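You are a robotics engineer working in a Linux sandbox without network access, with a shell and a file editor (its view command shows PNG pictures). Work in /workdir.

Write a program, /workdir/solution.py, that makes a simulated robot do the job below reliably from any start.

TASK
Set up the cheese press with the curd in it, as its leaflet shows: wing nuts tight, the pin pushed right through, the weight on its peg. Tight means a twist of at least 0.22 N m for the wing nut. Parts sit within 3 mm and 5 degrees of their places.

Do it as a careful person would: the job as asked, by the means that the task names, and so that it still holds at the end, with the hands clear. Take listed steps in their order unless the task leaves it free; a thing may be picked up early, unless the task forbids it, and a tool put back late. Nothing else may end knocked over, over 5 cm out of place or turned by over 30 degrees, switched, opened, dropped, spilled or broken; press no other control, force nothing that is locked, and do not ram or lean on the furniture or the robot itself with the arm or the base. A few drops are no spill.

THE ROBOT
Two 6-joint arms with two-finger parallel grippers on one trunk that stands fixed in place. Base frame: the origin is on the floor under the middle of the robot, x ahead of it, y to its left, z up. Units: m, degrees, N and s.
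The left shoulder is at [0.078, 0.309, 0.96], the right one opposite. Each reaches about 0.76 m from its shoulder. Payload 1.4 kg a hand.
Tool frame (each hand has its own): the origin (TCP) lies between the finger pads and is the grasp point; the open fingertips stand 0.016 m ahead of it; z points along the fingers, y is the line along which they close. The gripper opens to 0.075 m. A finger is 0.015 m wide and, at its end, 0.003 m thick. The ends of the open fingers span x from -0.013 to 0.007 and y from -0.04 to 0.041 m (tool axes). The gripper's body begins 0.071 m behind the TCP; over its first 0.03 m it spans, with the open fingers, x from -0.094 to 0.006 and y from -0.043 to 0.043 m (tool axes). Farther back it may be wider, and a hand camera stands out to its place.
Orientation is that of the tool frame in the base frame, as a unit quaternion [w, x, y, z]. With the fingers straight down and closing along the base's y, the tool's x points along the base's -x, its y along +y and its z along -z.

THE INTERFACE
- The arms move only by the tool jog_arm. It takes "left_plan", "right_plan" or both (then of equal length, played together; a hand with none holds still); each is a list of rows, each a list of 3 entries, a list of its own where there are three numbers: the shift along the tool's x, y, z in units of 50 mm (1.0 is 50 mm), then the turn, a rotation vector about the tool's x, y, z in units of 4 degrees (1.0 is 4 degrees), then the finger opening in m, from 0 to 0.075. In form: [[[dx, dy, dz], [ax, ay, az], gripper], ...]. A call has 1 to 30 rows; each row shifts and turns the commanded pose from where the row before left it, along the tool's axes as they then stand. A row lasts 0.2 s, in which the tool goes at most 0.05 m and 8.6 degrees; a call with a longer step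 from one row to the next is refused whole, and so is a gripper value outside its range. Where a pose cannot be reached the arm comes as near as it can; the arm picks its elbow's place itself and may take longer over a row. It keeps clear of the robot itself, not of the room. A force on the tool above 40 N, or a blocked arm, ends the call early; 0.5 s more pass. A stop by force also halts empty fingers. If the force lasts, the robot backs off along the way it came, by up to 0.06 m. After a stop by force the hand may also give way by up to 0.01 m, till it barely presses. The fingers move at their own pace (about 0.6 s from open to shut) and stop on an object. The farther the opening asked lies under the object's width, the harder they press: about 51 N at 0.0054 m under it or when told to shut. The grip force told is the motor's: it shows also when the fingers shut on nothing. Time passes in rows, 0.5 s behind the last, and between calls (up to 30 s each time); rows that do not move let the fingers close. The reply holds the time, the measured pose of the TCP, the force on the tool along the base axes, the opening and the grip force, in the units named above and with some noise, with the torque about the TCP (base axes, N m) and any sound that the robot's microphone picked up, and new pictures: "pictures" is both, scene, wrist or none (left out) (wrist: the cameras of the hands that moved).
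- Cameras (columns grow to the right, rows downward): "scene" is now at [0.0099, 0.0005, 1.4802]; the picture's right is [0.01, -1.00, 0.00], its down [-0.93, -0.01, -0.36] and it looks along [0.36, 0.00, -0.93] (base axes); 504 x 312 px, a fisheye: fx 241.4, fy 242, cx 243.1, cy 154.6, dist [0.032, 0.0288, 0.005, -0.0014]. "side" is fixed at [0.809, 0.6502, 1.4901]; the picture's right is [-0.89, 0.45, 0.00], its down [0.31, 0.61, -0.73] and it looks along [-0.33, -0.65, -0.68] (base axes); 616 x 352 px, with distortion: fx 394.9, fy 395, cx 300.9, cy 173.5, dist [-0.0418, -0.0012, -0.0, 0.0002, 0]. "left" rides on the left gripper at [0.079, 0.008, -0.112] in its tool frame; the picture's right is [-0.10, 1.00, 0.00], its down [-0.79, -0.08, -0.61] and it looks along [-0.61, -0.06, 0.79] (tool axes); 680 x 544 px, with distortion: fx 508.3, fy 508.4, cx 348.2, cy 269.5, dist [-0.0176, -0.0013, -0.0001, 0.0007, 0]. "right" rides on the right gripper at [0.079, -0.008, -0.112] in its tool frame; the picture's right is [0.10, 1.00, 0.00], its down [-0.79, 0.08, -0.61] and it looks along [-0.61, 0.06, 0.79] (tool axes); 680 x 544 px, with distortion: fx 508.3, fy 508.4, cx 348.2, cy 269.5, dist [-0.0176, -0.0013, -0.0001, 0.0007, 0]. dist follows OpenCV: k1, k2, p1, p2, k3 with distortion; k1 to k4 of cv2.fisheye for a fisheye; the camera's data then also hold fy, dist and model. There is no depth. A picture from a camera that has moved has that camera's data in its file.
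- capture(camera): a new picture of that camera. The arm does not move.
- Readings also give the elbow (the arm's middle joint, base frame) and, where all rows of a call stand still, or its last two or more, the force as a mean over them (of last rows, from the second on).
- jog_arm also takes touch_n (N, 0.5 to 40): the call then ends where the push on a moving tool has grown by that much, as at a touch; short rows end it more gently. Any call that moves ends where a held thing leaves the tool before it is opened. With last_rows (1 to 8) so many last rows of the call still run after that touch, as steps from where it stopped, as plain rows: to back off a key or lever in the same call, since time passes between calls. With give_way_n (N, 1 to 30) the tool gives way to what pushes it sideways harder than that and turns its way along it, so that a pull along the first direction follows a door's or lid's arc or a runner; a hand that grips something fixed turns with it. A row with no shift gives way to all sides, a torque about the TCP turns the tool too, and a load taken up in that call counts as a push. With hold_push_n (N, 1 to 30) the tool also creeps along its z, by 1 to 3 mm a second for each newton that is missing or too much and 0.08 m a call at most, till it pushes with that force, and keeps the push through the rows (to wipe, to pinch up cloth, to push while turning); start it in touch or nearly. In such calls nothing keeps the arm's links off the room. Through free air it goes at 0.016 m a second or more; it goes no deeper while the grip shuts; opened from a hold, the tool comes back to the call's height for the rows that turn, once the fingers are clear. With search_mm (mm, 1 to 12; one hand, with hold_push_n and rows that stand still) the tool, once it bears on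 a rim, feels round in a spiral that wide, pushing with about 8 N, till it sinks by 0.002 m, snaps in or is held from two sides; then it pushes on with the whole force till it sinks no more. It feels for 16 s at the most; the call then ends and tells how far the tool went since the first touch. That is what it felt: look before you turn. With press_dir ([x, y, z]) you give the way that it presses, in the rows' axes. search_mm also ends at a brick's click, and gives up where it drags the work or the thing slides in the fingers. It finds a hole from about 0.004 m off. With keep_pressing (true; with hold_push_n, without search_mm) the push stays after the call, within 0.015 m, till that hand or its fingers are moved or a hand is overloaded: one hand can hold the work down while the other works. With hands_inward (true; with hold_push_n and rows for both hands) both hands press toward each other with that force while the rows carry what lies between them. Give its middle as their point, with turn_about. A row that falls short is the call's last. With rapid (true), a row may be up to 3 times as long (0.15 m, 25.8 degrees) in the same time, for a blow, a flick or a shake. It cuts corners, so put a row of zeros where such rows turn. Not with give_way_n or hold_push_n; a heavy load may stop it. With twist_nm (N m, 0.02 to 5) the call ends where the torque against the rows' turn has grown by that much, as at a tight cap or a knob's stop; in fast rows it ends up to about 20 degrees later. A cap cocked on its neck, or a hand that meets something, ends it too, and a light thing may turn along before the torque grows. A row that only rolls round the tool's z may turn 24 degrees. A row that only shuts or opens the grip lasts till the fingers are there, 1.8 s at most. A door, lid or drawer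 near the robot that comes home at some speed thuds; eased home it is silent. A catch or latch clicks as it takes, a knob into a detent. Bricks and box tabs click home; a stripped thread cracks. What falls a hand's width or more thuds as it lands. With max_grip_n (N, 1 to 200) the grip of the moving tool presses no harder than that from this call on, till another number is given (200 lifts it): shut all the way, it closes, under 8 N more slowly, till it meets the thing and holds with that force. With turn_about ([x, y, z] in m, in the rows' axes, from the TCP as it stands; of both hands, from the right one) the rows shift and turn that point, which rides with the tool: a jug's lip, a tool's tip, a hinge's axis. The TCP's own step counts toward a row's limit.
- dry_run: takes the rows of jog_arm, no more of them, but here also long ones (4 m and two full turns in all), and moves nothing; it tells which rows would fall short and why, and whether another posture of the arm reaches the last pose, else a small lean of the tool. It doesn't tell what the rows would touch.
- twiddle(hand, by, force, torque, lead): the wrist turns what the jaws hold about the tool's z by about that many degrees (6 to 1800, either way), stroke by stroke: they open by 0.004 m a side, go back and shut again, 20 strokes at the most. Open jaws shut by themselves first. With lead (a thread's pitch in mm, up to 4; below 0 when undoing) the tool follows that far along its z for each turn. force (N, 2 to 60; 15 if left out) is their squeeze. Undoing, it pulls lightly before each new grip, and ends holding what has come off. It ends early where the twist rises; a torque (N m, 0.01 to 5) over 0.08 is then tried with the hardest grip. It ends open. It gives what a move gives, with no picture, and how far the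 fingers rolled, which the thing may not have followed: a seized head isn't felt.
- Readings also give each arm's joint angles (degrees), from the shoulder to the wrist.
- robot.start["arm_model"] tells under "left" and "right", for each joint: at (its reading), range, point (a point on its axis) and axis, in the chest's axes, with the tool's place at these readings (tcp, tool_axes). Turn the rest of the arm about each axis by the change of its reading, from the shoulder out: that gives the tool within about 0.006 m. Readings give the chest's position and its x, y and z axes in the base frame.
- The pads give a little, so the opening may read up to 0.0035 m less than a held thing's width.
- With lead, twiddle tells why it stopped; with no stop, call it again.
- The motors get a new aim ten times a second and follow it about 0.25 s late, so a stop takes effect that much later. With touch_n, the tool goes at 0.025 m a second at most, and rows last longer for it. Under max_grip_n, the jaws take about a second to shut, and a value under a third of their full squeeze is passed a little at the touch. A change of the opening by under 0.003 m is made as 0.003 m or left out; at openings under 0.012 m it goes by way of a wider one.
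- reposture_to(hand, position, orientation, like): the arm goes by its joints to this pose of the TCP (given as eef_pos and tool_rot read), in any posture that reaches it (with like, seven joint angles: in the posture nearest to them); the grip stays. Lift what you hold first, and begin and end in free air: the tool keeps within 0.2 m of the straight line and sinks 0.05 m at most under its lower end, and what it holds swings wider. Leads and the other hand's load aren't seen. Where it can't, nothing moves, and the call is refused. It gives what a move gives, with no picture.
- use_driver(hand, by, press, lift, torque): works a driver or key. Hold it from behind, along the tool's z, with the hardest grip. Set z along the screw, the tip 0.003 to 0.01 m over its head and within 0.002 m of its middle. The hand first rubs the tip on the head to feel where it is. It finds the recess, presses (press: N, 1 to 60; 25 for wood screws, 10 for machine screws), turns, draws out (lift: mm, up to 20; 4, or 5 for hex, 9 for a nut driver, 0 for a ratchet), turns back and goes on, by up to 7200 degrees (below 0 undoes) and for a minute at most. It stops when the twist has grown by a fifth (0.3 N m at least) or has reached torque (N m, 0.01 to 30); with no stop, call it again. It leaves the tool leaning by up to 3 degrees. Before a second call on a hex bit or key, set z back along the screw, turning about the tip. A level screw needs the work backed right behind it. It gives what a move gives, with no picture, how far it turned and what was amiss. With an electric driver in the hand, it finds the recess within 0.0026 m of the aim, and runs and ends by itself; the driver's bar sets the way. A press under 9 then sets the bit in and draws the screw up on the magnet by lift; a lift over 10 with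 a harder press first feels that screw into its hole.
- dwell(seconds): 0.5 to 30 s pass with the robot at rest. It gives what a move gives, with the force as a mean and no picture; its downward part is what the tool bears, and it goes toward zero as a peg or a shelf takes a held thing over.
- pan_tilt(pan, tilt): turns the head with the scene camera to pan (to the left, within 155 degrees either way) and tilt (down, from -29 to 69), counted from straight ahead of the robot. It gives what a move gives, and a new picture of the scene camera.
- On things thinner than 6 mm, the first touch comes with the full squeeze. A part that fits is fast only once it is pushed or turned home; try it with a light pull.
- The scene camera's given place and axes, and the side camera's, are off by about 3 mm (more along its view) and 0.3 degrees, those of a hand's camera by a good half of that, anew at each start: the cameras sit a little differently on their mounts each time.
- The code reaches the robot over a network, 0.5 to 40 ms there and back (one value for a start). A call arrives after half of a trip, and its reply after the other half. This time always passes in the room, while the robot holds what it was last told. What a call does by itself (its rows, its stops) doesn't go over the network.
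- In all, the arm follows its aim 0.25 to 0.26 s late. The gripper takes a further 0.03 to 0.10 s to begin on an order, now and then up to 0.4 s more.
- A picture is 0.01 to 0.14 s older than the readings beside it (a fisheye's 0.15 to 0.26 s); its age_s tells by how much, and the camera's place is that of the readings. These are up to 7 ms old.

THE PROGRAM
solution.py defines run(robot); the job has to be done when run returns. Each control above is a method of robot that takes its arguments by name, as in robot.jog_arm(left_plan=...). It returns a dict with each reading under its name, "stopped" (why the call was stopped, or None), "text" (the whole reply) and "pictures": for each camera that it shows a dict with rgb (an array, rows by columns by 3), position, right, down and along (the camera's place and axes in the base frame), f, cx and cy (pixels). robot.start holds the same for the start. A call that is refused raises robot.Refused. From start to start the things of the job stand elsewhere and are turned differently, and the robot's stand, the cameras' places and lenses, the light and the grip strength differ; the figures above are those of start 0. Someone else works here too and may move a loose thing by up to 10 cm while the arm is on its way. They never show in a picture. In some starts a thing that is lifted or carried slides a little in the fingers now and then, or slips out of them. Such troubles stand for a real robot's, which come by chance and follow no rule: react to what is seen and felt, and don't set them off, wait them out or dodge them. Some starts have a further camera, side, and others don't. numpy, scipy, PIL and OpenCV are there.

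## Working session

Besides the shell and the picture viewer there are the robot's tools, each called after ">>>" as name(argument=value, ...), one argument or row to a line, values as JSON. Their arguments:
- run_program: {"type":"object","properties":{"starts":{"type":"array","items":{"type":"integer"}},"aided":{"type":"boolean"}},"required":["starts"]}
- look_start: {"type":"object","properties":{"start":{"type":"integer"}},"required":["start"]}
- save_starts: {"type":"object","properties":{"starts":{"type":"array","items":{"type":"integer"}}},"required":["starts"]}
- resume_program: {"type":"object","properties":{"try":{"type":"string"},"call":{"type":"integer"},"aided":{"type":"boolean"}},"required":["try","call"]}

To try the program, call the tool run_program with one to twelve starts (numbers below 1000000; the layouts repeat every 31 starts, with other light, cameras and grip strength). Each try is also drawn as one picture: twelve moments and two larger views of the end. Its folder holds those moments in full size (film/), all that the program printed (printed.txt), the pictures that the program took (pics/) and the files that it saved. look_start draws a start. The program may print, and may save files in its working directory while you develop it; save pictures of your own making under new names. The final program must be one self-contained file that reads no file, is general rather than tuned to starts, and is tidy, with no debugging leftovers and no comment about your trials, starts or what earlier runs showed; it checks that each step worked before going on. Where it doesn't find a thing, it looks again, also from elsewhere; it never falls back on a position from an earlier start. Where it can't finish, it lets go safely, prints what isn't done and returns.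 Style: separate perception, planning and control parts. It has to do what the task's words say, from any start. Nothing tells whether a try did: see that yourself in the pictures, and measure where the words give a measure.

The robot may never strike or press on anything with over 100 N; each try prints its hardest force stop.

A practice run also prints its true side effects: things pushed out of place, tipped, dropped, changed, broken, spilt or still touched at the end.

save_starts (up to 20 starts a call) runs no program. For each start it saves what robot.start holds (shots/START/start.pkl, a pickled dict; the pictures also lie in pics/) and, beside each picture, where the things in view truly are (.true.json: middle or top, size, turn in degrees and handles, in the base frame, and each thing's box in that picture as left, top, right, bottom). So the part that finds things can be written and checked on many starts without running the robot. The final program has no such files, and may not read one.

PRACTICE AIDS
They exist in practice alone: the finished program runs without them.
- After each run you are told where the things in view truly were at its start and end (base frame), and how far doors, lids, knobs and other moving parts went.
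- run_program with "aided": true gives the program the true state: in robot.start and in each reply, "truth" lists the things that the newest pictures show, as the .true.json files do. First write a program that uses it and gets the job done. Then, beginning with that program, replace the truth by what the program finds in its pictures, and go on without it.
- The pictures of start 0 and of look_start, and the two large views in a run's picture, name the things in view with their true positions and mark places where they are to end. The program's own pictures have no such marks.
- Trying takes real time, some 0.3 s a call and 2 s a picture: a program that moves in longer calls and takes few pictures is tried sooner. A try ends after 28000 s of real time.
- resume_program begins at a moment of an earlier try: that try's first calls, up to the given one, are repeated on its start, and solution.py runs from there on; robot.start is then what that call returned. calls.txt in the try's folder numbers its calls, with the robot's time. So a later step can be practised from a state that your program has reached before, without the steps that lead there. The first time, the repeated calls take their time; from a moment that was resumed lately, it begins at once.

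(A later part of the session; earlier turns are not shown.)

```bash
cd /workdir && sed -n 258,318p src/52_moves.py; ./lg 055_start111 2026 2180 | cut -c1-170 | head -40; grep -h 'turn \|drag' runs/055_start111/log.txt | cut -c1-140 | head -70
```

```text
    def __init__(self, space, thing, host, seat, width):
        self.thing, self.host, self.seat, self.trim = thing, host, seat, np.zeros(3)
        goal = goal_of(seat, host.pose())
        costs = goal.table(space, inverse(thing.local())[None], width)[0]
        if thing is seat.thing:
            costs += 100 * norm(rotation_vector(goal.poses @ inverse(thing.pose(space.postures))))
        if costs.min() == np.inf:
            raise Trouble(f"the {thing.kind} does not reach its place as it is held")
        drop, turned = divmod(np.argmin(costs), len(seat.turns))
        self.home, self.drop, self.eyes = seat.pose @ seat.turns[turned], seat.drops[drop], [thing.parent]

    def way(self):
        """The direction out of the seat."""
        return spin(self.host.pose(), self.seat.way)

    def pose(self, lift):
        return self.host.pose() @ shift(self.seat.way * lift) @ self.home

    def tool(self, lift):
        return self.pose(lift) @ inverse(self.thing.local())

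    def offsets(self, postures):
        """How far each focus is from its place: along the way, and to the side."""
        pose = inverse(self.host.pose()) @ self.thing.pose(postures)
        offsets = carry(pose, self.seat.foci) - carry(self.home, self.seat.foci)
        lifts = offsets @ self.seat.way
        return lifts, offsets - np.outer(lifts, self.seat.way)

    def errors(self, postures):
        """The part's lift, how far it is off to the side, and its tilt."""
        lifts, aside = self.offsets(postures)
        tilt = angle_between(self.thing.pose(postures)[:3, 2], self.pose(0)[:3, 2])
        return lifts.mean(), norm(aside / self.seat.slack).max(), tilt

    def leeway(self, lift, least):
        """How far off to the side the part may be seen; deep in a snug fit it is in line even so."""
        return max(least, min(self.seat.depth - lift, 0.007)) if self.seat.push else least

    def missed(self, postures, rng):
        """The part has not gone in: the next stroke is aimed against the miss, and a little elsewhere."""
        miss = self.offsets(postures)[1].mean(axis=0).clip(-2 * MM, 2 * MM)
        self.trim = self.trim / 2 + spin(self.host.pose(), np.cross(self.seat.way, rng.normal(0, 0.3 * MM, 3)) - miss / 3)

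    def settle(self, postures):
        """The part is let go: it stays about where it is held, but straight and, unless it is the pin, down on its seat."""
        lifts, aside = self.offsets(postures)
        off = self.seat.way * lifts.mean() if self.seat.kind == "pin" else np.clip(aside.mean(axis=0) / 2, -MM, MM)
        self.thing.assume(self.seat.tipping @ shift(off) @ self.home, self.seat.spread, self.host,
                          self.seat.foci.mean(axis=0))

    def sights(self, others):
        """Places just off the part and off the others, where they are about to meet; of a bare rod also its foot."""
        def skin(bodies):
            return np.vstack([carry(pose, shape.skin[:, 0] + 0.003 * shape.skin[:, 1]) for shape, pose in bodies])

        part, press = [(self.thing.shape, self.pose(self.seat.depth))], [(t.shape, t.pose()) for t in others]
        found, foci = [], carry(self.pose(self.seat.depth), self.seat.foci)
        for points, facing in ((skin(part), press), (skin(press), part)):
            gaps = np.min([shape.distance(carry(inverse(pose), points)) for shape, pose in facing], axis=0)
            found.append(points[np.argsort(gaps + 0.3 * norm(points[:, None] - foci).min(axis=1))[:80:2]])
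        if self.seat.kind == "pillar":
2026 screw False angle 113 gap 0.31
2026 turn right pinch 2 cost 4.9 tilt 15 angle 133
2030 v308 catch nut 0.62 moved [0.1 0.9 -1.1]
2047 inspect base True at [436.1 -217.3 817.5] yaw 44.4 tilt 0.2
2060 confirm nut True fit 0.54 local [52. -0. 136.9]
2060 discover nut True views 2 fit 0.54 tint 0.29 local [52. -0. 136.9]
2060 turn right pinch 1 cost 34.3 tilt 15 angle 117
2069 v309 catch nut 0.61 moved [-0. 0.1 -0.4]
2072 v310 catch nut 0.60 moved [-0. 0. -0.2]
2075 v311 catch nut 0.64 moved [-0.1 -0. -0.1]
2075 reach True miss [1.1 -0.4 0.4]
2080 grip right gap 35.9 force 16.9
2080 NOTE jog_arm stopped in row 19 (right hand): the held thing left the tool [0.07, 0.04, 0.01]
2086 anchor right moved [0.1 -0.3 0.1] lag [0.6 4. -7.2] [0.6 4. -7.1]
2086 wind False read 0.02 q6 27.3
2086 v312 nut fit 0.41 moved [-0.3 -1.8 0.4]
2091 screw False angle 117 gap 0.36
2091 turn right pinch 2 cost 4.9 tilt 15 angle 119
2094 v313 catch nut 0.61 moved [0.3 0.7 -1.]
2112 inspect base True at [436. -217.4 817.7] yaw 44.4 tilt 0.2
2123 confirm nut True fit 0.58 local [52. 0.1 136.6]
2123 discover nut True views 2 fit 0.58 tint 0.37 local [52. 0.1 136.6]
2123 turn right pinch 1 cost 34.4 tilt 15 angle 119
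2133 v314 catch nut 0.57 moved [-0.1 0. -0.2]
2137 v315 catch nut 0.64 moved [0. -0. -0.2]
2140 v316 catch nut 0.60 moved [-0.1 0. -0.1]
2140 reach True miss [-0.5 -0.1 -0.4]
2144 grip right gap 35.9 force 17.1
2144 NOTE jog_arm stopped in row 19 (right hand): the held thing left the tool [-0.01, 0.02, -0.04]
2150 anchor right moved [-0.1 0.4 0.] lag [0.6 4.1 -7.3] [0.6 4.1 -7.4]
2150 wind False read -0.03 q6 25.7
2150 v317 nut fit 0.48 moved [-0.3 -2.5 0.7]
2155 screw False angle 119 gap 0.48
2155 turn right pinch 2 cost 4.9 tilt 15 angle 135
2158 v318 catch base 0.65 moved [0.3 1.8 0.1]
2158 v319 catch nut 0.60 moved [0.1 0.4 -0.9]
2174 inspect base True at [436.6 -217.3 817.5] yaw 44.4 tilt 0.0
2180 END 11 of 17 mishaps 3
97 drag right rod 52 way [-97.1  70.5   0. ] cost 9.7 z 95 from [ 543.1 -216.1] 18.4 to [ 452.3 -158.5] 34.4
134 drag right rod -124 way [-24.7 -76.1  -0. ] cost 6.8 z 60 from [ 468.1 -152. ] 39.4 to [ 430.9 -214.8] 47.9
903 turn right pinch 2 cost 4.5 tilt 15 angle 170
939 turn right pinch 2 cost 4.5 tilt 15 angle 188
969 turn right pinch 2 cost 4.8 tilt 15 angle 188
999 turn right pinch 3 cost 11.2 tilt 15 angle 181
1029 turn right pinch 3 cost 11.2 tilt 15 angle 186
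1058 turn right pinch 3 cost 11.2 tilt 15 angle 181
1087 turn right pinch 3 cost 11.2 tilt 15 angle 182
1114 turn right pinch 3 cost 11.2 tilt 15 angle 181
1142 turn right pinch 3 cost 11.2 tilt 15 angle 181
1172 turn right pinch 3 cost 11.2 tilt 15 angle 180
1199 turn right pinch 3 cost 11.2 tilt 15 angle 183
1234 turn right pinch 3 cost 11.2 tilt 15 angle 182
1269 turn right pinch 2 cost 4.8 tilt 15 angle 188
1431 turn right pinch 1 cost 2.6 tilt 15 angle 83
1460 turn right pinch 2 cost 4.9 tilt 15 angle 91
1484 turn right pinch 1 cost 2.6 tilt 15 angle 87
1508 turn right pinch 2 cost 4.9 tilt 15 angle 95
1532 turn right pinch 1 cost 2.6 tilt 15 angle 90
1554 turn right pinch 2 cost 4.9 tilt 15 angle 91
1579 turn right pinch 1 cost 2.6 tilt 15 angle 92
1601 turn right pinch 2 cost 4.9 tilt 15 angle 89
1625 turn right pinch 1 cost 2.6 tilt 15 angle 93
1647 turn right pinch 2 cost 4.9 tilt 15 angle 89
1670 turn right pinch 1 cost 2.6 tilt 15 angle 93
1692 turn right pinch 2 cost 4.9 tilt 15 angle 89
1716 turn right pinch 1 cost 2.6 tilt 15 angle 93
1738 turn right pinch 2 cost 4.9 tilt 15 angle 89
1762 turn right pinch 1 cost 2.6 tilt 15 angle 92
1788 turn right pinch 2 cost 4.9 tilt 15 angle 97
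1813 turn right pinch 1 cost 2.6 tilt 15 angle 85
1835 turn right pinch 2 cost 4.9 tilt 15 angle 90
1861 turn right pinch 1 cost 2.6 tilt 15 angle 94
1888 turn right pinch 2 cost 4.9 tilt 15 angle 90
1914 turn right pinch 1 cost 2.6 tilt 15 angle 93
1940 turn right pinch 2 cost 4.9 tilt 15 angle 94
1967 turn right pinch 3 cost 17.2 tilt 15 angle 170
1999 turn right pinch 1 cost 34.3 tilt 15 angle 113
2026 turn right pinch 2 cost 4.9 tilt 15 angle 133
2060 turn right pinch 1 cost 34.3 tilt 15 angle 117
2091 turn right pinch 2 cost 4.9 tilt 15 angle 119
2123 turn right pinch 1 cost 34.4 tilt 15 angle 119
2155 turn right pinch 2 cost 4.9 tilt 15 angle 135
```

View /workdir/runs/055_start111/film.png

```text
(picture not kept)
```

```bash
cd /workdir && export OMP_NUM_THREADS=1 OPENBLAS_NUM_THREADS=1 && ls runs/055_start111 | grep ck_ | tr '\n' ' '; cat > tmp/u1.py <<'E'
import sys; sys.path.insert(0,'/workdir/dev')
from hlib import *
import hlib
scene, views, free, seen, reaches = undump('runs/055_start111/v319.pkl')
p = views[-1].postures; nut = free[0]
ch = scene.limbs['right'].chain
print('limits', ch.limits.T/DEG, 'stand', ch.stand()[:3,3]/MM, rotation_vector(ch.stand())/DEG)
print('nut', nut.pose()[:3,3]/MM, 'radius', norm((nut.pose()[:3,3]-ch.foot)[:2]), 'tilt', angle_between(nut.pose()[:3,2],Z)/DEG)
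for back in (0,0.03,0.056):
  for r in np.arange(0.38,0.47,0.01):
    T = pose_of(np.diag([-1.,1,-1]), ch.foot*[1,1,0]+[r,0,0.885+0.011+back])
    q = ch.solve(T); print(back, round(r,2), q/DEG, ch.spare(q)/DEG)
t = p['right'].pose(); print('tool', t[:3,3]/MM, t[:3,2], p['right'].joints()/DEG)
for b in (-0.045,-0.017,0,0.011,0.015): print(b, ch.solve(t@shift(-Z*b))/DEG)
E
python tmp/u1.py
```

```text
ck_1307.6_11nut.pkl ck_167.3_3reach.pkl ck_290.8_4dish.pkl ck_375.6_5mould.pkl ck_455.8_6curd.pkl ck_520.8_7follower.pkl ck_603.1_8pillar.pkl ck_725.9_9pillar.pkl ck_834.2_10bridge.pkl ck_95.6_1parts.pkl ck_96.6_2base.pkl limits [[-148.  -88.    2.  -88.    2. -118.]
 [ 173.  118.  175.   88.  178.  118.]] stand [27.8 -9.8 -5.3] [-0.1 -1.3 -0. ]
nut [ 473.9 -179.3  875.6] radius 0.4310195115551022 tilt 1.529284775045578
0 0.38 [ 1.  35.7 78.1 67.5 89.8  0.9] 20.54337499526444
0 0.39 [ 0.9 38.1 74.2 68.9 89.8  0.9] 19.05081837278349
0 0.4 [ 0.9 40.7 70.  70.6 89.8  0.9] 17.40478453262571
0 0.41 [ 0.9 43.3 65.5 72.4 89.8  0.9] 15.57457427159738
0 0.42 [ 0.9 46.2 60.6 74.5 89.8  0.9] 13.514086390307567
0 0.43 [ 0.8 49.3 55.1 76.9 89.8  0.8] 11.149104315325292
0 0.44 [ 0.8 52.8 48.8 79.7 89.8  0.8] 8.34656960833356
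0 0.45 [ 0.8 57.  41.1 83.2 89.8  0.8] 4.819239217803722
0 0.46 [ 0.8 62.7 30.2 88.4 89.8  0.8] -0.37551805558911333
0.03 0.38 [ 0.9 35.  72.4 73.9 89.8  0.9] 14.11689343889295
0.03 0.39 [ 0.9 37.6 68.3 75.4 89.8  0.9] 12.556626998534734
0.03 0.4 [ 0.9 40.3 63.8 77.2 89.8  0.9] 10.80178234184865
0.03 0.41 [ 0.9 43.3 58.8 79.2 89.8  0.9] 8.802267338694286
0.03 0.42 [ 0.9 46.5 53.3 81.5 89.8  0.9] 6.475770884873614
0.03 0.43 [ 0.8 50.1 46.9 84.3 89.8  0.8] 3.669872661434262
0.03 0.44 [ 0.8 54.5 38.8 88.  89.8  0.8] 0.034838325013421066
0.03 0.45 [ 0.8 61.  26.5 93.8 89.8  0.8] -5.81949813831649
0.03 0.46 [nan nan nan nan nan nan] -180.0
0.056 0.38 [ 0.9 35.1 66.4 79.8 89.8  0.9] 8.165527004723783
0.056 0.39 [ 0.9 37.9 61.9 81.5 89.8  0.9] 6.467530083963013
0.056 0.4 [ 0.9 40.9 56.9 83.5 89.8  0.9] 4.508600262970511
0.056 0.41 [ 0.9 44.2 51.3 85.8 89.8  0.9] 2.1957542499057943
0.056 0.42 [ 0.8 48.  44.7 88.7 89.8  0.8] -0.6501953893374671
0.056 0.43 [ 0.8 52.7 36.2 92.5 89.8  0.8] -4.475061868764123
0.056 0.44 [ 0.8 60.8 20.7 99.9 89.8  0.8] -11.868775890574309
0.056 0.45 [nan nan nan nan nan nan] -180.0
0.056 0.46 [nan nan nan nan nan nan] -180.0
tool [ 471.2 -195.9  940.9] [ 0.   0.3 -1. ] [ 14.9  33.2  70.5  70.9  75.5 -63.5]
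-0.045 [ 16.4  35.   77.7  61.7  75.7 -62. ]
-0.017 [ 15.5  33.7  73.5  67.3  75.6 -62.9]
0 [ 14.9  33.2  70.5  70.9  75.5 -63.5]
0.011 [ 14.6  33.   68.4  73.3  75.5 -63.9]
0.015 [ 14.4  33.   67.6  74.2  75.5 -64. ]
```

```bash
cd /workdir && export OMP_NUM_THREADS=1 OPENBLAS_NUM_THREADS=1 && cat > tmp/u1.py <<'E'
import sys; sys.path.insert(0,'/workdir/dev')
from hlib import *
for n in (303,304,306,307,308,309,312,313,317,319):
    scene, views, free, seen, reaches = undump(f'runs/055_start111/v{n}.pkl')
    p = views[-1].postures; nut = free[-1]
    t = p['right'].pose(); L = inverse(t) @ nut.pose()
    print(n, 'q', p['right'].joints()/DEG, 'nut yaw', np.arctan2(nut.pose()[1,0], nut.pose()[0,0])/DEG, 'in tool', L[:3,3]/MM, 'y', L[:3,1].round(2)*10, 'tilt', rotation_vector(nut.pose()@inverse(levelled(nut.pose())))/DEG, 'base', rotation_vector(nut.parent.pose()@inverse(levelled(nut.parent.pose())))/DEG)
E
python tmp/u1.py; cat src/26_scene.py | sed -n 1,246p
```

```text
303 q [ 17.5  37.8  73.6  69.6 104.1  87.3] nut yaw 136.9309011080544 in tool [ 1.5  0.  19. ] y [-4.3 -8.9  1.2] tilt [0.3 0.4 0. ] base [-0.1  0.1 -0. ]
304 q [ 16.   30.2  74.8  63.4  81.4 -30.1] nut yaw 137.09763603601218 in tool [ 5.3  0.5 68.9] y [ 9.6  0.  -2.6] tilt [0.2 0.4 0. ] base [-0.   0.1 -0. ]
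306 q [ 16.6  33.3  80.2  55.2  81.5 -29.4] nut yaw 137.26086497162663 in tool [ 1.7  0.5 23.6] y [ 9.7 -0.  -2.6] tilt [0.1 0.5 0. ] base [-0.2  0.2 -0. ]
307 q [17.1 32.8 81.6 53.7 96.3 28.2] nut yaw 77.58402069898048 in tool [ 2.3 -0.  20.7] y [ 9.6  0.1 -2.7] tilt [0.2 0.6 0. ] base [-0.1  0.3 -0. ]
308 q [ 15.2  32.9  70.7  70.5  75.9 -61.7] nut yaw 142.28898682961102 in tool [ 2.4 -0.1 69.2] y [ 8.8  4.3 -2.1] tilt [ 0.9 -1.4  0. ] base [-0.2  0.1  0. ]
309 q [ 16.1  29.7  76.1  63.4  81.  -34.3] nut yaw 142.47973428185114 in tool [ 0.9 -2.  66.3] y [ 9.7 -0.2 -2.5] tilt [ 0.2  0.  -0. ] base [-0.1  0.1  0. ]
312 q [17.5 33.  81.  54.1 97.  27.3] nut yaw 63.82865580093639 in tool [ 3.8  0.2 21.8] y [ 9.3  2.7 -2.6] tilt [0.2 0.2 0. ] base [-0.1  0.3 -0. ]
313 q [ 15.6  31.   73.   66.8  78.2 -47.4] nut yaw 143.65565887063278 in tool [ 4.6  0.4 71.4] y [ 9.5  1.8 -2.5] tilt [ 1.  -0.2 -0. ] base [-0.1  0.2 -0. ]
317 q [17.1 33.1 81.1 53.8 96.1 25.6] nut yaw 78.98681289014712 in tool [ 3.2  0.1 20.2] y [ 9.6  0.3 -2.6] tilt [0.4 0.4 0. ] base [-0.1  0.3 -0. ]
319 q [ 14.9  33.2  70.5  70.9  75.5 -63.5] nut yaw 145.22599476267416 in tool [ 1.1  0.2 67.5] y [ 8.9  4.1 -2.2] tilt [ 0.9 -1.2  0. ] base [-0.2  0.1  0. ]


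class Scene:
    """What is known of the table and of the things on it."""

    def __init__(self, limbs):
        self.limbs, self.things, self.wood, self.failed_takes = limbs, [], {}, []
        self.rng, self.table = np.random.default_rng(0), Table()
        self.unseen_height = 0

    def all(self, kind):
        return [thing for thing in self.things if thing.kind == kind]

    def held(self, hand):
        return next((thing for thing in self.things if thing.parent == hand), None)

    def loose(self):
        """The things that lie about: not in a hand and not in the press."""
        return [thing for thing in self.things if thing.parent is None and thing.kind != "base"]

    def press(self):
        return [part for base in self.all("base") for part in self.group(base)]

    def group(self, thing):
        """A thing and all that it bears."""
        return [thing] + [part for borne in self.things if borne.parent is thing for part in self.group(borne)]

    def besides(self, thing):
        """All things but this one, and but what is taken to be one of its kind in its place."""
        return [other for other in self.things
                if other.kind != thing.kind or other.parent in HANDS or norm(other.middle() - thing.middle()) > 0.045]

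    def shifting(self, host):
        """What a touch on a host may shift: the base, and the lever within its play."""
        return self.all("base") + [host] * (host.kind == "lever")

    def on_base(self):
        """The loose parts that lie on the base or lean on it."""
        base, = self.all("base")
        deck = box(both(148), both(63), (DECK - 2, ROD_TOP))
        return [thing for thing in self.loose() if thing.kind not in FLAT
                and deck.distance(carry(inverse(base.pose()) @ thing.pose(), thing.shape.points)).min() < 0]

    def ground(self, places):
        """The height of the table, or of the board or the base on it."""
        heights = np.full(len(places), TABLE_TOP)
        for thing in self.all("board") + self.all("base"):
            slab = thing.shape.solids[0]
            under = slab.distance(carry(inverse(thing.pose()), np.c_[places, heights * 0 + TABLE_TOP + 0.007])) < 0
            heights[under] = TABLE_TOP + slab.corners[:, 2].max()
        return heights

    def room_distance(self, points, nearer=1):
        """How far the points are from the wall, the trunk, the leaflets and, so many times over, the table."""
        top = nearer * (points[..., 2] - TABLE_TOP - self.unseen_height)
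        top = np.maximum(top, self.table.near - 0.01 - points[..., 0])
        gaps = np.minimum(top, points[..., 1] - self.table.right)
        near = points[..., 0] < 0.28
        for solid in TRUNK if near.any() else ():
            gaps[near] = np.minimum(gaps[near], solid.distance(points[near]))
        for pose in self.table.leaflets:
            gaps = np.minimum(gaps, LEAFLET.distance(carry(inverse(pose), points)))
        return gaps

    def cells(self, step):
        """Places on the table in front of the leaflets."""
        table = self.table
        places = grid(np.arange(table.near - 0.01, 0.82, step), np.arange(table.right + 0.005, table.left, step))
        behind = [carry(inverse(pose), np.c_[places, np.zeros(len(places))]) for pose in table.leaflets]
        return places[np.all([(p[:, 0] < -0.005) | (np.abs(p[:, 1]) > 0.23) for p in behind], axis=0)]

    def sheets(self, views, whole=False):
        """What the views show of the table top, or all that they show."""
        for camera in {view.camera.parent for view in views} - set(self.wood):
            self.wood[camera] = wood_tint([view for view in views if view.camera.parent == camera])
        floor = None if whole else np.pad(self.cells(0.005), ((0, 0), (0, 1)), constant_values=TABLE_TOP)
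        sheets = [Sheet(view, self.wood[view.camera.parent], floor) for view in views]
        for sheet, thing in itertools.product(sheets, self.things):
            if thing.kind != "board":
                sheet.explain(thing)
        return sheets

    def learn_table(self, view):
        """From the head's picture: the table and its two boards."""
        sheet, = self.sheets([view], whole=True)
        self.table.learn(sheet, self.rng)
        self.things = []
        search = Search(self, [sheet], self.cells(Search.CELL))
        for _ in range(2):
            board, fit = search.find("board")
            if fit < 0.3:
                raise Trouble("the boards are not to be seen")
            self.things.append(board)
            sheet.explain(board)

    def learn_things(self, head_view, views):
        """From the hands' pictures: how the arms truly stand, and where the parts are."""
        for limb in self.limbs.values():
            own = self.sheets([view for view in views if view.camera is limb.camera], whole=True)
            calibrate(limb, own, self.things, self.rng)
            self.tie([sheet.view for sheet in own], [], (12, 8))
        self.tie(views + [head_view], self.things, (6, 4))
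        for kinds, shown, least in ((["base"], views + [head_view], 0.3), (COUNTS, views, 0.5), (COUNTS, views, 0.3)):
            self.search(shown, kinds, least)
            self.tie(views + [head_view], self.things, (5, 3))

    def review(self, views):
        """Forgets the loose parts that the views do not bear out, and looks for all that is missing."""
        self.follow(views, [], reaches=(8, 5))
        self.tie(views, self.loose() + self.all("base"), (6, 4, 3))
        self.things = [thing for thing in self.things
                       if thing not in self.loose() or thing.kind == "board" or self.fit(thing, views) > 0.3]
        self.search(views, COUNTS, 0.3)
        for thing in self.loose():
            thing.recentre()

    def search(self, views, kinds, poorest):
        """Adds what is still missing of these kinds, as far as it shows; the clear finds come first."""
        sheets = self.sheets(views)
        search = Search(self, sheets, self.cells(Search.CELL))
        for least in (0.5, poorest):
            for kind in kinds:
                while len(self.all(kind)) < COUNTS[kind]:
                    thing, fit = search.find(kind)
                    if fit < least:
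                        break
                    self.things.append(thing)
                    for sheet in sheets:
                        sheet.explain(thing)

    def tie(self, views, free, reaches):
        """Fits the arms' errors, and the places of the free things, to many views at once."""
        hands = {view.camera.parent for view in views} & set(HANDS)
        errors = [error for hand in sorted(hands) for error in self.limbs[hand].errors()]
        errors += [view.postures[view.camera.parent].error if view.camera.parent else view.camera.error
                   for view in views]
        adjust(views, self.things, errors + [thing.error for thing in free], self.things, reaches)

    def follow(self, views, free, seen=None, reaches=(8, 4, 3)):
        """Fits the free things, and the arms as they stood, to pictures from close by."""
        postures = [view.postures[frame.parent] for view in views for frame in (view.camera, *free)
                    if frame.parent in HANDS]
        adjust(views, seen or self.things, [frame.error for frame in dict.fromkeys(postures + free)], self.things,
               reaches)

    def triangulate(self, thing, earlier, views):
        """Fits a held part to the press with an earlier view from another side; what that adds is put down to the arm."""
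        error, things = views[-1].postures[thing.parent].error, self.press() + [thing]
        earlier.postures[thing.parent].error = error
        for posture in earlier.postures.values():
            posture.error.spread *= 5
        self.follow([earlier, *views], things, things, (6, 4, 3))
        error.centre, error.spread = error.value, error.spread / 5

    def catch(self, thing, views, seen=None):
        """Fits a thing that may be well off its guess, and tells its fit; a far leap has to fit clearly better."""
        def fit_from(start, reaches):
            errors.set(start)
            self.follow(views, [thing], seen, reaches)
            tried.extend([start, errors.values()])
            matches, leap = matches_of(views, group, self.things, 3), norm(off_by(errors.values(), tried[0]))
            return support(matches) - leap * (0.008 + 0.5 / (extent(matches) + 1)), support(matches), leap, tried[-1]

        def off_by(values, others):
            return (values - others)[..., :6] / spread

        hands = {frame.parent for frame in (thing, *(view.camera for view in views))}
        errors = Errors([thing.error] + [views[-1].postures[hand].error for hand in HANDS if hand in hands])
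        group, spread, tried = self.group(thing), thing.error.spread, []
        score, fit, leap, best = fit_from(errors.values(), (8, 4, 3))
        thing.error.spread = 4 * spread
        for count, enough in enumerate(np.linspace(0.68 if thing.kind == "base" else 0.76, 0.52, 14)):
            if fit < enough:
                errors.set(best)
                thing.error.value = thing.error.value + 2 * spread * self.rng.normal(size=6) * (count % 3 > 0)
                for start in leaps(matches_of(views, group, self.things, 50), errors, self.rng, score - 0.08):
                    if norm(off_by(np.array(tried), start)).min() > 0.7 and (found := fit_from(start, (6, 3)))[0] > score + 0.03:
                        score, fit, leap, best = found
        errors.set(best)
        thing.error.spread = spread
        if leap > 2:
            thing.recentre()
        self.follow(views, [thing], seen, [3])
        return self.fit(thing, views)

    def fit(self, thing, views):
        """The share of the thing's edges that the views bear out."""
        return support(matches_of(views, self.group(thing), self.things, 3))

    def tint(self, thing, views):
        """How well the colours in the views speak for the thing."""
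        points, votes = carry(thing.pose(), thing.shape.tinted[:, 0] + MM * thing.shape.tinted[:, 1]), [0]
        for view in views:
            pixels = view.lens.index(carry(inverse(view.pose()), points[view.unhidden(points, self.things)]))
            votes.extend(likeness(thing.shape.stuff)[view.labels(self.wood[view.camera.parent]).ravel()[pixels]])
        return np.mean(votes)

    def confirm(self, thing, views):
        """False if the views show that a part does not sit in the press as is assumed; it then counts as loose."""
        self.follow(views, self.shifting(thing.parent) + [thing], self.press())
        for shifted in self.shifting(thing.parent):
            self.catch(shifted, views, self.press())
        seated, fit = (thing.local(), thing.error.spread, thing.parent, thing.pivot), self.fit(thing, views)
        shown, play = extent(matches_of(views, [thing], self.things, 3)), thing.play()
        middle, axis = thing.middle(), thing.pose()[:3, 2]
        thing.assume(thing.local(), spread_of([2, 2, 4], 3), thing.parent)
        best = self.catch(thing, views, self.press())
        elsewhere = norm(thing.middle() - middle) > play or angle_between(thing.pose()[:3, 2], axis) > 5 * DEG
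        if elsewhere and best > max(fit + 0.2, 0.5) or shown > 40 and (fit if elsewhere else best) < 0.22:
            thing.assume(thing.pose(), LOCATED)
            return False
        thing.assume(*seated)
        return True

    def discover(self, thing, guesses, views):
        """Adds a part to the press if the views clearly show it near one of these poses on its host."""
        def fit_at(guess):
            thing.assume(guess, *seated)
            return self.fit(thing, views)

        before, seated = self.things, (thing.error.spread, thing.parent, thing.pivot)
        self.things = self.besides(thing) + [thing]
        for shifted in self.shifting(thing.parent):
            self.catch(shifted, views, self.press())
        fit_at(max(guesses, key=fit_at))
        middle, least_tint = thing.middle(), -1 if thing.shape.shiny else 0 if thing.shape.stuff == "red" else -0.3
        if (self.catch(thing, views, self.press()) > 0.4 and norm(thing.middle() - middle) < thing.play()
                and self.tint(thing, views) > least_tint and self.confirm(thing, views)):
            return True
        self.things = before
        thing.assume(guesses[0], *seated)
        return False

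    def locate(self, thing, views, radius):
        """Looks for a thing within a radius of where it was; False if it is not there."""
        self.things.remove(thing)
        self.follow(views, [])
        cells = self.cells(Search.CELL)
        search = Search(self, self.sheets(views), cells[norm(cells - thing.middle()[:2]) < radius])
        found, fit = max(search.best_of(thing.kind, [thing.pose()]), search.find(thing.kind), key=lambda f: f[1])
        self.things.append(thing)
        if fit > 0.4:
            thing.assume(found.pose(), found.error.spread / 2)
            self.catch(thing, views)
            thing.assume(thing.pose(), LEVEL if thing.kind in FLAT else LOCATED)
        return fit > 0.4
```

```bash
cd /workdir && grep -n 'CK' runs/055_start81/log.txt | tail -3; W=190 ./lg 055_start81 2800 3060 'stroke|settle|catch base' | head -70
```

```text
1046:2622 == CK 12nut call 1401 cpu 642
1080:2727 == CK 13plunger call 1464 cpu 674
1157:2933 == CK 14lever call 1598 cpu 736
2800 v471 catch lever 0.81 moved [0.2 -0.1 -1.3]
2803 v472 catch lever 0.80 moved [0.2 -0. -0.3]
2805 v473 catch lever 0.79 moved [1.4 0.8 -0.8]
2805 reach True miss [0.6 -1.5 -2.2]
2807 grip right gap 13.3 force 34.0
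2809 v474 catch lever 0.57 moved [-1.2 -3.2 -1.8]
2812 v475 catch lever 0.72 moved [-1.4 -1.4 -2.1]
2817 v476 catch lever 0.80 moved [0.6 1.4 0.8]
2817 v477 lever fit 0.84/0.68 lift 36.8/22 aside [-5.5 -2.5 0.] tilt 1.2 inhand [1.8 -1.2 2.1][-0.7 0.7 0.1] base [-2.2 -2.2 0.1]
2824 v478 lever fit 0.86/0.74 lift 37.0/22 aside [-5.8 -2.6 0.] tilt 1.8 inhand [1.1 -1.2 1.7][-0.1 0.9 -0.2] base [-2.3 -2.2 0.2]
2824 cross v478 lever fit 0.86/0.74 angle 70 from [-5.8 -2.6 37.] to [-5.9 -2.6 36.7] tool [-0.9 1.7 -0.4]
2828 v479 lever fit 0.86/0.71 lift 30.9/22 aside [2.5 1.3 0.] tilt 1.6 inhand [1.4 -1.3 1.][-0.3 1. -0.1] base [-2.2 0.2 0.3]
2832 v480 lever fit 0.86/0.68 lift 28.2/22 aside [-0.6 0.4 0.] tilt 0.9 inhand [1.2 -1.3 1.1][-0.3 0.9 -0.1] base [-2.1 0.4 0.4]
2835 v481 lever fit 0.83/0.69 lift 15.5/22 aside [0.7 0.6 0.] tilt 0.1 inhand [1.1 -1.3 1.4][-0.2 0.9 -0.1] base [-1.8 0.5 0.4]
2841 v482 lever fit 0.74/0.66 lift 3.3/22 aside [2. 0.4 0.] tilt 0.8 inhand [1.2 -1.2 1.3][-0.5 1. 0.1] base [-1.8 1.2 0.4]
2845 v483 lever fit 0.78/0.62 lift 5.5/22 aside [-1.3 0.6 0.] tilt 0.8 inhand [1.3 -1.2 1.][-0.3 1. -0.1] base [-2.1 0.9 0.4]
2851 v484 lever fit 0.86/0.70 lift 33.6/22 aside [0.9 -2. 0.] tilt 1.4 inhand [1.3 -1.3 1.][-0.3 1. -0.] base [-2.3 -0. 0.4]
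2855 v485 lever fit 0.85/0.70 lift 29.2/22 aside [-0.6 0.9 0.] tilt 1.2 inhand [1.3 -1.3 0.9][-0.4 1. 0.] base [-2.7 -0.1 0.4]
2859 v486 lever fit 0.83/0.70 lift 21.9/22 aside [-1.7 -1.5 0.] tilt 1.0 inhand [1.2 -1.2 1.2][-0.4 0.8 0.1] base [-1.9 -0. 0.4]
2865 v487 lever fit 0.83/0.67 lift 27.3/22 aside [-0.1 -1.4 0.] tilt 0.5 inhand [1.5 -1.3 0.7][-0.4 0.9 0.1] base [-2. 1.3 0.5]
2865 cross v487 lever fit 0.83/0.67 angle 68 from [-0.1 -1.4 27.3] to [-0.4 -1.6 27.3] tool [0.3 -0.9 0.5]
2870 v488 lever fit 0.85/0.73 lift 32.1/22 aside [-1.8 0.8 0.] tilt 1.5 inhand [1.2 -1.2 1.6][-0.3 0.8 0.] base [-3.3 0.2 0.5]
2874 v489 lever fit 0.87/0.69 lift 28.3/22 aside [0.9 -0.3 0.] tilt 1.2 inhand [1.4 -1.2 1.2][-0.4 0.9 0.1] base [-3.2 0.3 0.6]
2878 v490 lever fit 0.84/0.70 lift 21.0/22 aside [0.1 0.7 0.] tilt 0.9 inhand [1.3 -1.3 1.3][-0.3 0.4 0.] base [-3. 0.6 0.5]
2882 v491 lever fit 0.83/0.72 lift 22.0/22 aside [-0.1 0.4 0.] tilt 0.9 inhand [1.2 -1.2 1.6][-0.3 0.4 0.] base [-3.2 0.9 0.6]
2888 v492 lever fit 0.84/0.75 lift 33.6/22 aside [-0.2 -2.8 0.] tilt 1.5 inhand [1.1 -1.2 1.9][-0.4 0.3 0.1] base [-2.9 0.2 0.7]
2892 v493 lever fit 0.86/0.69 lift 30.6/22 aside [2.1 0.8 0.] tilt 0.9 inhand [1.3 -1.3 1.3][-0.5 0.4 0.2] base [-2.8 0.1 0.7]
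2896 v494 lever fit 0.84/0.70 lift 20.7/22 aside [-0.6 0.3 0.] tilt 0.5 inhand [1.3 -1.2 1.3][-0.5 0.1 0.2] base [-2.8 -0.1 0.6]
2900 v495 lever fit 0.82/0.69 lift 20.3/22 aside [-0.2 0.1 0.] tilt 0.4 inhand [1.3 -1.3 1.2][-0.6 0.1 0.2] base [-2.7 0.2 0.6]
2906 v496 lever fit 0.85/0.70 lift 32.1/22 aside [-1.6 -0.6 0.] tilt 1.5 inhand [1.1 -1.2 1.9][-0.5 0. 0.2] base [-3.4 -0.4 0.5]
2910 v497 lever fit 0.86/0.68 lift 28.6/22 aside [0.6 -1.1 0.] tilt 1.2 inhand [1.3 -1.2 1.4][-0.7 0.1 0.2] base [-3. 0.1 0.6]
2914 v498 lever fit 0.84/0.70 lift 15.8/22 aside [0.9 0.9 0.] tilt 0.2 inhand [1.4 -1.2 1.2][-0.7 0.2 0.3] base [-3. 0.1 0.5]
2919 v499 lever fit 0.80/0.64 lift 4.0/22 aside [-0.7 0.2 0.] tilt 1.0 inhand [1.1 -1.2 1.6][-0.4 0. 0.1] base [-2.5 0.4 0.6]
2924 v500 lever fit 0.79/0.67 lift 3.0/22 aside [0.9 -0.3 0.] tilt 0.7 inhand [1.2 -1.2 1.5][-0.4 0. 0.1] base [-2.4 0.7 0.7]
2930 confirm lever True fit 0.73 local [69. -0.7 36.2]
2933 == CK 14lever call 1598 cpu 736
2942 v501 catch pin 0.67 moved [1.4 0.2 -1.7]
2942 inspect pin True at [428.3 -242.9 759.] yaw 4.2 tilt 90.7
2942 plan pin left pinch 2 cost 14.0 tilt 46
2971 v502 catch pin 0.65 moved [0.7 1.3 -0.8]
2974 v503 catch pin 0.67 moved [0. -0.4 -0.3]
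2977 v504 catch pin 0.69 moved [-0.1 -0.9 0.]
2982 v505 catch pin 0.65 moved [-0. 0.8 0.1]
2984 v506 catch pin 0.69 moved [-0.1 -0.4 -0.2]
2984 reach True miss [-1.7 1.2 -0.9]
2987 grip left gap 17.4 force 15.9
2989 v507 catch pin 0.68 moved [0.8 -1.3 -3.8]
2993 v508 catch pin 0.65 moved [-0. 0.2 -0.1]
2998 v509 pin fit 0.59/0.68 lift 55.5/37 aside [0.9 0. -4.3] tilt 0.7 inhand [1.6 0.1 -2.5][0. 0.1 -0.3] base [-0.3 -0.8 -0.4]
3005 v510 pin fit 0.64/0.54 lift 55.3/37 aside [0.9 0. -4.4] tilt 0.9 inhand [1. 0.1 -1.6][-0.1 0.3 -0.2] base [0. -0.5 -0.1]
3005 cross v510 pin fit 0.64/0.54 angle 32 from [0.9 -55.3 -4.4] to [0.8 -55.2 -4.5] tool [0.3 -0.9 -0.4]
3011 v511 pin fit 0.63/0.53 lift 49.3/37 aside [0.8 0. -6.2] tilt 1.7 inhand [-0. -0. 0.1][-0.1 0. -0.] base [0.2 -0.6 0.1]
3016 v512 pin fit 0.64/0.55 lift 44.6/37 aside [0.5 0. -0.4] tilt 0.6 inhand [-0. -0. 0.1][-0.1 -0. -0.] base [0.3 -1. 0.1]
3021 v513 pin fit 0.54/0.46 lift 34.3/37 aside [-0.8 0. -2.1] tilt 0.7 inhand [0.3 -0.1 -0.3][-0.4 -1.5 -0.2] base [-0. -1.5 -0.1]
3034 v514 catch pin 0.44 moved [0.2 0.1 0.1]
3034 v515 pin fit 0.50/0.29 lift 27.7/37 aside [2.9 0. 6.1] tilt 1.5 inhand [0.4 0.1 -0.6][0.2 -0.3 0.2] base [0. -0.7 -0.]
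3042 v516 catch pin 0.44 moved [0.1 0.3 0.3]
3042 v517 pin fit 0.49/0.30 lift 27.8/37 aside [3.1 0. 6.] tilt 1.6 inhand [0.4 0. -0.6][0.2 -0.2 0.3] base [0.3 -0. -0.]
3055 v519 catch pin 0.61 moved [-0.9 0.5 2.8]
3055 v520 pin fit 0.62/0.47 lift 28.7/37 aside [0.5 0. 0.1] tilt 9.4 inhand [0. -0. 0.1][-0. -0.2 -0.1] base [-0.3 -0.2 -0.3]
3055 NOTE jog_arm stopped in row 6 (left hand): the held thing left the tool
```

```bash
cd /workdir && export OMP_NUM_THREADS=1 OPENBLAS_NUM_THREADS=1 && W=230 ./lg 055_start81 3055 3600 'stroke|settle|catch base' | head -50; python dev/hv.py 055_start81 513:45 515:45 517:45 520:45
```

```text
3055 v519 catch pin 0.61 moved [-0.9 0.5 2.8]
3055 v520 pin fit 0.62/0.47 lift 28.7/37 aside [0.5 0. 0.1] tilt 9.4 inhand [0. -0. 0.1][-0. -0.2 -0.1] base [-0.3 -0.2 -0.3]
3055 NOTE jog_arm stopped in row 6 (left hand): the held thing left the tool
3065 anchor left moved [-0. 0.1 -0.] lag [1.1 1.8 -1.8] [1.1 1.8 -1.8]
3068 v521 catch pin 0.25 moved [0.2 1.3 -1.1]
3078 anchor right moved [3.6 2.8 3.] lag [0.1 -0.3 -1.2] [0.1 -0.3 -0.6]
3085 inspect base True at [428.2 93.4 818.1] yaw -124.0 tilt 0.1
3094 v523 pin fit 0.02 moved [0.1 -0.2 -0.]
3119 inspect pin False at [498. 422.5 758.1] yaw -87.9 tilt 90.0
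3129 inspect pin False at [498. 422.5 758.1] yaw -87.9 tilt 90.0
3180 review weight [396 -388 761] 0.73, holder [369 302 758] 0.90
3224 anchor right moved [1.2 -0.1 3.5] lag [-0.4 0.7 -1.6] [-0.4 0.8 -1.1]
3233 review weight [394 -388 762] 0.60, holder [369 302 758] 0.90
3290 review weight [394 -388 764] 0.72, holder [369 302 758] 0.87
3290 !! While pushing through the pin: the pin is not to be seen <checks>install>fetch>find>.
3304 inspect base True at [429.1 92.6 817.4] yaw -123.6 tilt 0.2
3318 v525 catch pin 0.23 moved [0.8 -0.1 -0.5]
3318 discover pin False views 2 fit 0.12 tint -0.18 local [-35. -15.5 50.4]
3332 v526 catch pin 0.21 moved [-0. 0.9 1.5]
3332 discover pin False views 3 fit 0.15 tint -0.29 local [-35. -15.5 50.4]
3396 review weight [395 -388 763] 0.76, holder [369 302 758] 0.88
3416 anchor left moved [0.2 0.3 -0.] lag [-0.1 0.5 -1.3] [-0. 0.4 -1.2]
3454 review weight [394 -388 763] 0.74, holder [369 302 758] 0.88, pin [444 -538 748] 0.31
3472 inspect pin False at [444.1 -537.9 748.1] yaw 88.1 tilt 90.0
3485 inspect pin False at [444.1 -537.9 748.1] yaw 88.1 tilt 90.0
3541 review weight [394 -388 763] 0.76, holder [369 302 758] 0.91
3541 !! While pushing through the pin: the pin is not to be seen <checks>install>fetch>find>.
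3554 inspect base True at [429.3 93.3 817.5] yaw -123.9 tilt 0.2
3560 END 14 of 17 mishaps 4
```

View /workdir/tmp/a.png

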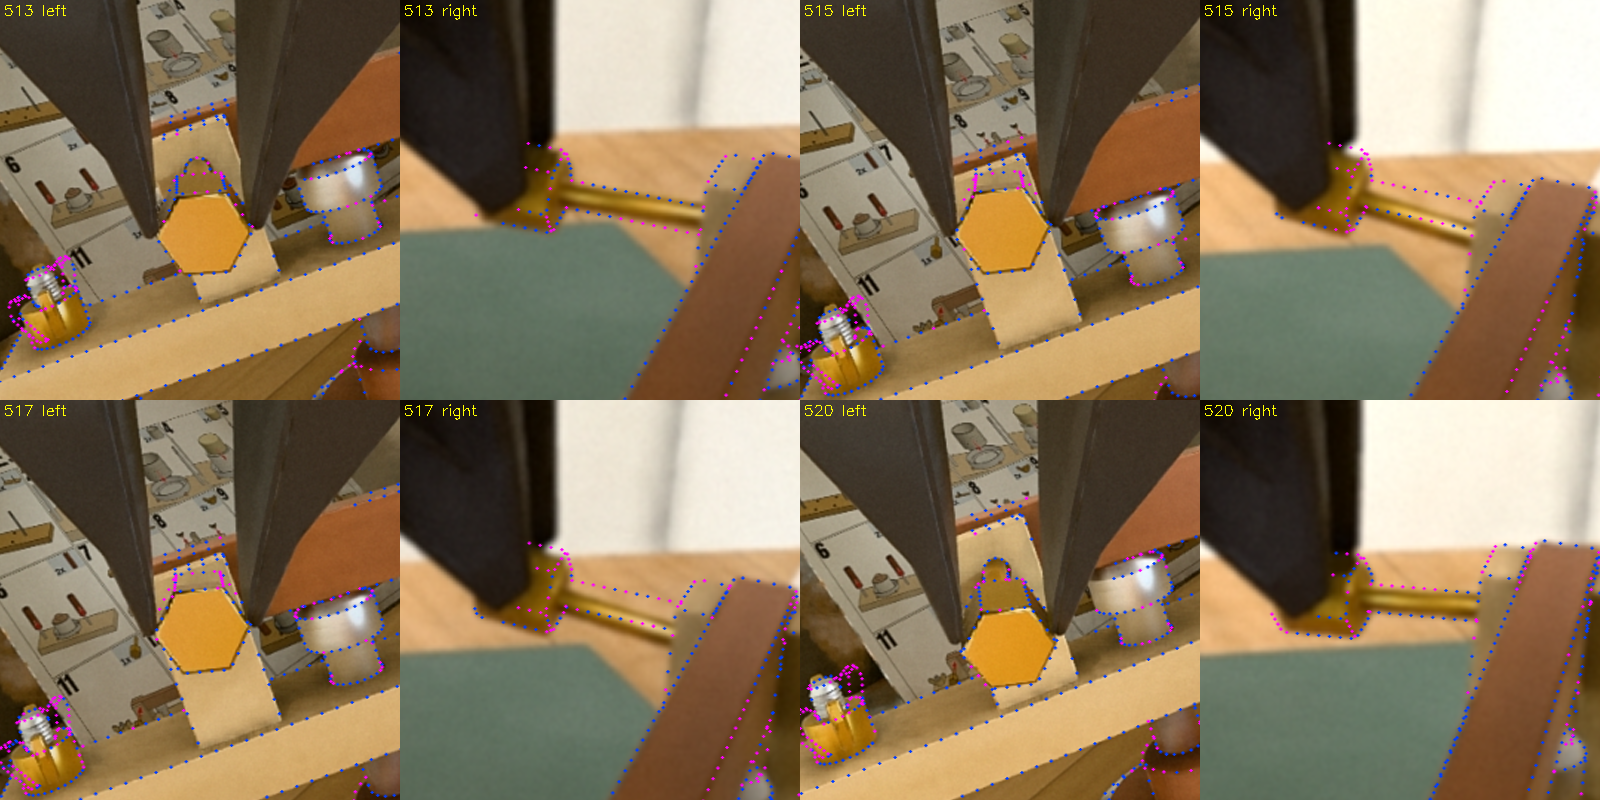

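```bash
cd /workdir && export OMP_NUM_THREADS=1 OPENBLAS_NUM_THREADS=1; grep -n '"pin"' src/10_parts.py; grep -n 'def hand_probes' -B22 -A16 src/*.py | cut -d- -f2- | cut -c1-170 | head -70; cat > tmp/u2.py <<'E'
import sys, re; sys.path.insert(0,'/workdir/dev')
from hlib import *
for d in sorted(glob.glob('runs/05*_start*/log.txt')+glob.glob('runs/04[5-9]*_start*/log.txt')):
    L = open(d).read().split('\n')
    idx = [i for i,l in enumerate(L) if ' plan pin ' in l and 'stage' not in l]
    if not idx: continue
    i = idx[0]; end = next((j for j in range(i,len(L)) if 'CK 15' in L[j] or 'END' in L[j]), len(L)-1)
    ms = [l for l in L[i:end] if re.search(r'v\d+ pin fit \S+ lift', l)]
    if len(ms) < 4: continue
    def inhand(l):
        n = re.search(r'v(\d+)', l).group(1)
        try: scene, views, free, seen, r = undump(os.path.dirname(d)+f'/v{int(n):03d}.pkl')
        except Exception as e: return 'x'
        P = free[-1].local(); c = carry(P, np.array([0,0,12.])*MM)/MM
        return f'c {c} pitch {np.arctan2(P[0,2], -P[2,2])/DEG:.0f}'
    g = next(l for l in L[i:end] if 'grip' in l).split()[4]
    _print_ = __builtins__.print
    _print_(d.split('/')[1], ' '.join(L[i].split()[3:]), 'gap', g, inhand(ms[2]), 'n', len(ms), 'T', int(L[end].split()[0])-int(L[i].split()[0]) if L[end] else '', 'mish', sum('!!' in l for l in L[i:end]))
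E
python tmp/u2.py
```

```text
48:    "pin": Shape([Hull([(9.3 * np.cos(a), 9.3 * np.sin(a), z) for a in np.arange(6) * 60 * DEG for z in (0, 18)],
56:          "weight": 1, "pin": 1, "nut": 2, "holder": 1, "plunger": 1}
64:         "pin": [Y, Z], "weight": [-Z, X], "board": [-Z], "base": [-Z], "holder": [-Z]}
75:    count = 24 if kind in ROUND else {"pin": 6, "holder": 4, "nut": 2, "board": 2}.get(kind, 1)
85-        ends, spare = self.chain.tool(stops[:2])[:, :3, 3], self.room(stops[:2], probes) - 2 * MM
86-        travel = np.abs(stops[:, None] - stops) @ self.TRAVEL
87-
88-        @functools.cache
89-        def free(leg, margin):
90-            path = np.linspace(*stops[list(leg)], int(travel[leg] / 0.015) + 2)
91-            away = norm(self.chain.tool(path)[:, None, :3, 3] - ends)
92-            return np.all(self.room(path, probes) > np.minimum(margin, np.min(spare + 11 * margin * away, axis=1)))
93-
94-        for margin in margins:
95-            lengths = travel + 0.03
96-            while (before := dijkstra(lengths, indices=0, return_predecessors=True)[1])[1] >= 0:
97-                way = [1]
98-                while way[0]:
99-                    way.insert(0, before[way[0]])
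100-                blocked = next((leg for leg in zip(way, way[1:]) if not free(leg, margin)), None)
101-                if not blocked:
102-                    return list(stops[way[1:]])
103-                lengths[blocked] = np.inf
104-        return None
105-
106-
src/50_space.py:107:def hand_probes(gap, load=None):
108-    """Points on the hand, and on the thing that it holds, in the tool frame."""
109-    (palm, _), *fingers = hand_bodies(np.eye(4), gap)
110-    points = [thinned(palm.sparse, 0.022), palm.solids[0].corners, palm.solids[-1].corners]
111-    points += [carry(pose, shape.sparse) for shape, pose in fingers]
112-    points += [carry(pose, shape.edges[shape.edges[:, 0, 2] > -0.015, 0]) for shape, pose in fingers]
113-    return np.vstack(points + ([carry(load.local(), load.shape.sparse)] if load else []))
114-
115-
116-def effort(first, last):
117-    return np.abs(last - first) @ [1, 1, 1, 0.7, 0.7, 0.5]
118-
119-
120-def aimed_postures(limb, targets, distances, rng, wide=0.15):
121-    """Reachable postures whose hand camera looks at the targets from these distances."""
122-    count, chain = len(targets), limb.chain
123-    bearing = np.arctan2(*(targets - chain.foot)[:, 1::-1].T)
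051_start62 left pinch 2 cost 6.7 tilt 0 gap 17.5 c [ 1.8 -0.2 11.1] pitch -92 n 40 T 562 mish 0
051_start64 right pinch 2 cost 10.0 tilt 15 gap 17.5 c [ 1.5  0.3 11.1] pitch 90 n 61 T 1128 mish 2
051_start72 left pinch 2 cost 16.0 tilt 31 gap 17.4 c [ 0.5 -0.3 14.4] pitch 61 n 20 T 385 mish 0
051_start75 right pinch 2 cost 8.2 tilt 15 gap 17.3 c [-1.2  0.4 14. ] pitch 76 n 22 T 791 mish 3
051_start79 right pinch 2 cost 9.8 tilt 0 gap 17.7 c [1.3 0.1 9.7] pitch 89 n 26 T 919 mish 3
051_start85 right pinch 2 cost 8.9 tilt 15 gap 17.4 c [-1.2  0.3 11.7] pitch -104 n 34 T 737 mish 0
051_start86 right pinch 2 cost 9.1 tilt 15 gap 17.4 c [ 1.2  0.3 10.4] pitch 76 n 26 T 459 mish 0
051_start87 right pinch 2 cost 8.4 tilt 15 gap 17.4 c [ 0.8  0.8 11.7] pitch -105 n 27 T 545 mish 0
052_start63 left pinch 2 cost 4.3 tilt 30 gap 17.4 c [3.8 2.3 9.6] pitch 59 n 16 T 335 mish 0
052_start65 right pinch 2 cost 10.0 tilt 15 gap 17.3 c [-0.1  0.3 10.7] pitch 75 n 18 T 388 mish 0
052_start66 left pinch 2 cost 8.3 tilt 15 gap 17.4 c [ 0.4  0.1 11.1] pitch 74 n 18 T 380 mish 0
052_start68 right pinch 2 cost 7.3 tilt 15 gap 17.3 c [-0.3  0.6 10.9] pitch -104 n 17 T 298 mish 0
052_start69 right pinch 2 cost 8.6 tilt 16 gap 17.3 c [ 0.3  0.4 12.1] pitch 75 n 15 T 333 mish 0
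052_start70 left pinch 2 cost 8.1 tilt 30 gap 17.5 c [ 1.   0.6 13.6] pitch 58 n 21 T 432 mish 0
052_start83 right pinch 2 cost 10.8 tilt 0 gap 17.3 c [ 1.3  0.9 10.6] pitch 89 n 13 T 319 mish 1
052_start90 right pinch 2 cost 11.3 tilt 15 gap 17.4 c [ 1.6 -0.1  8.9] pitch -106 n 13 T 268 mish 0
055_start104 left pinch 2 cost 9.8 tilt 30 gap 17.3 c [ 4.2  0.4 15. ] pitch 59 n 19 T 351 mish 0
055_start105 right pinch 2 cost 9.1 tilt 15 gap 17.4 c [ 1.1  0.2 10.5] pitch 75 n 14 T 344 mish 0
055_start107 right pinch 2 cost 8.2 tilt 15 gap 17.5 c [-0.1  0.3 10.6] pitch 75 n 14 T 273 mish 0
055_start108 left pinch 2 cost 8.8 tilt 15 gap 17.5 c [ 0.4  0.1 12.3] pitch 75 n 24 T 405 mish 0
055_start109 right pinch 1 cost 4.9 tilt 0 gap 17.4 c [ 0.5  0.2 10.3] pitch -91 n 20 T 395 mish 0
055_start81 left pinch 2 cost 14.0 tilt 46 gap 17.4 c [ 4.3  0.3 14.7] pitch 44 n 8 T 618 mish 3
055_start82 left pinch 2 cost 7.2 tilt 16 gap 17.5 c [ 5.2 -0.5 11.5] pitch 74 n 22 T 629 mish 2
055_start88 left pinch 2 cost 7.6 tilt 15 gap 17.5 c [ 2.   0.7 12.2] pitch 77 n 19 T 385 mish 0
```

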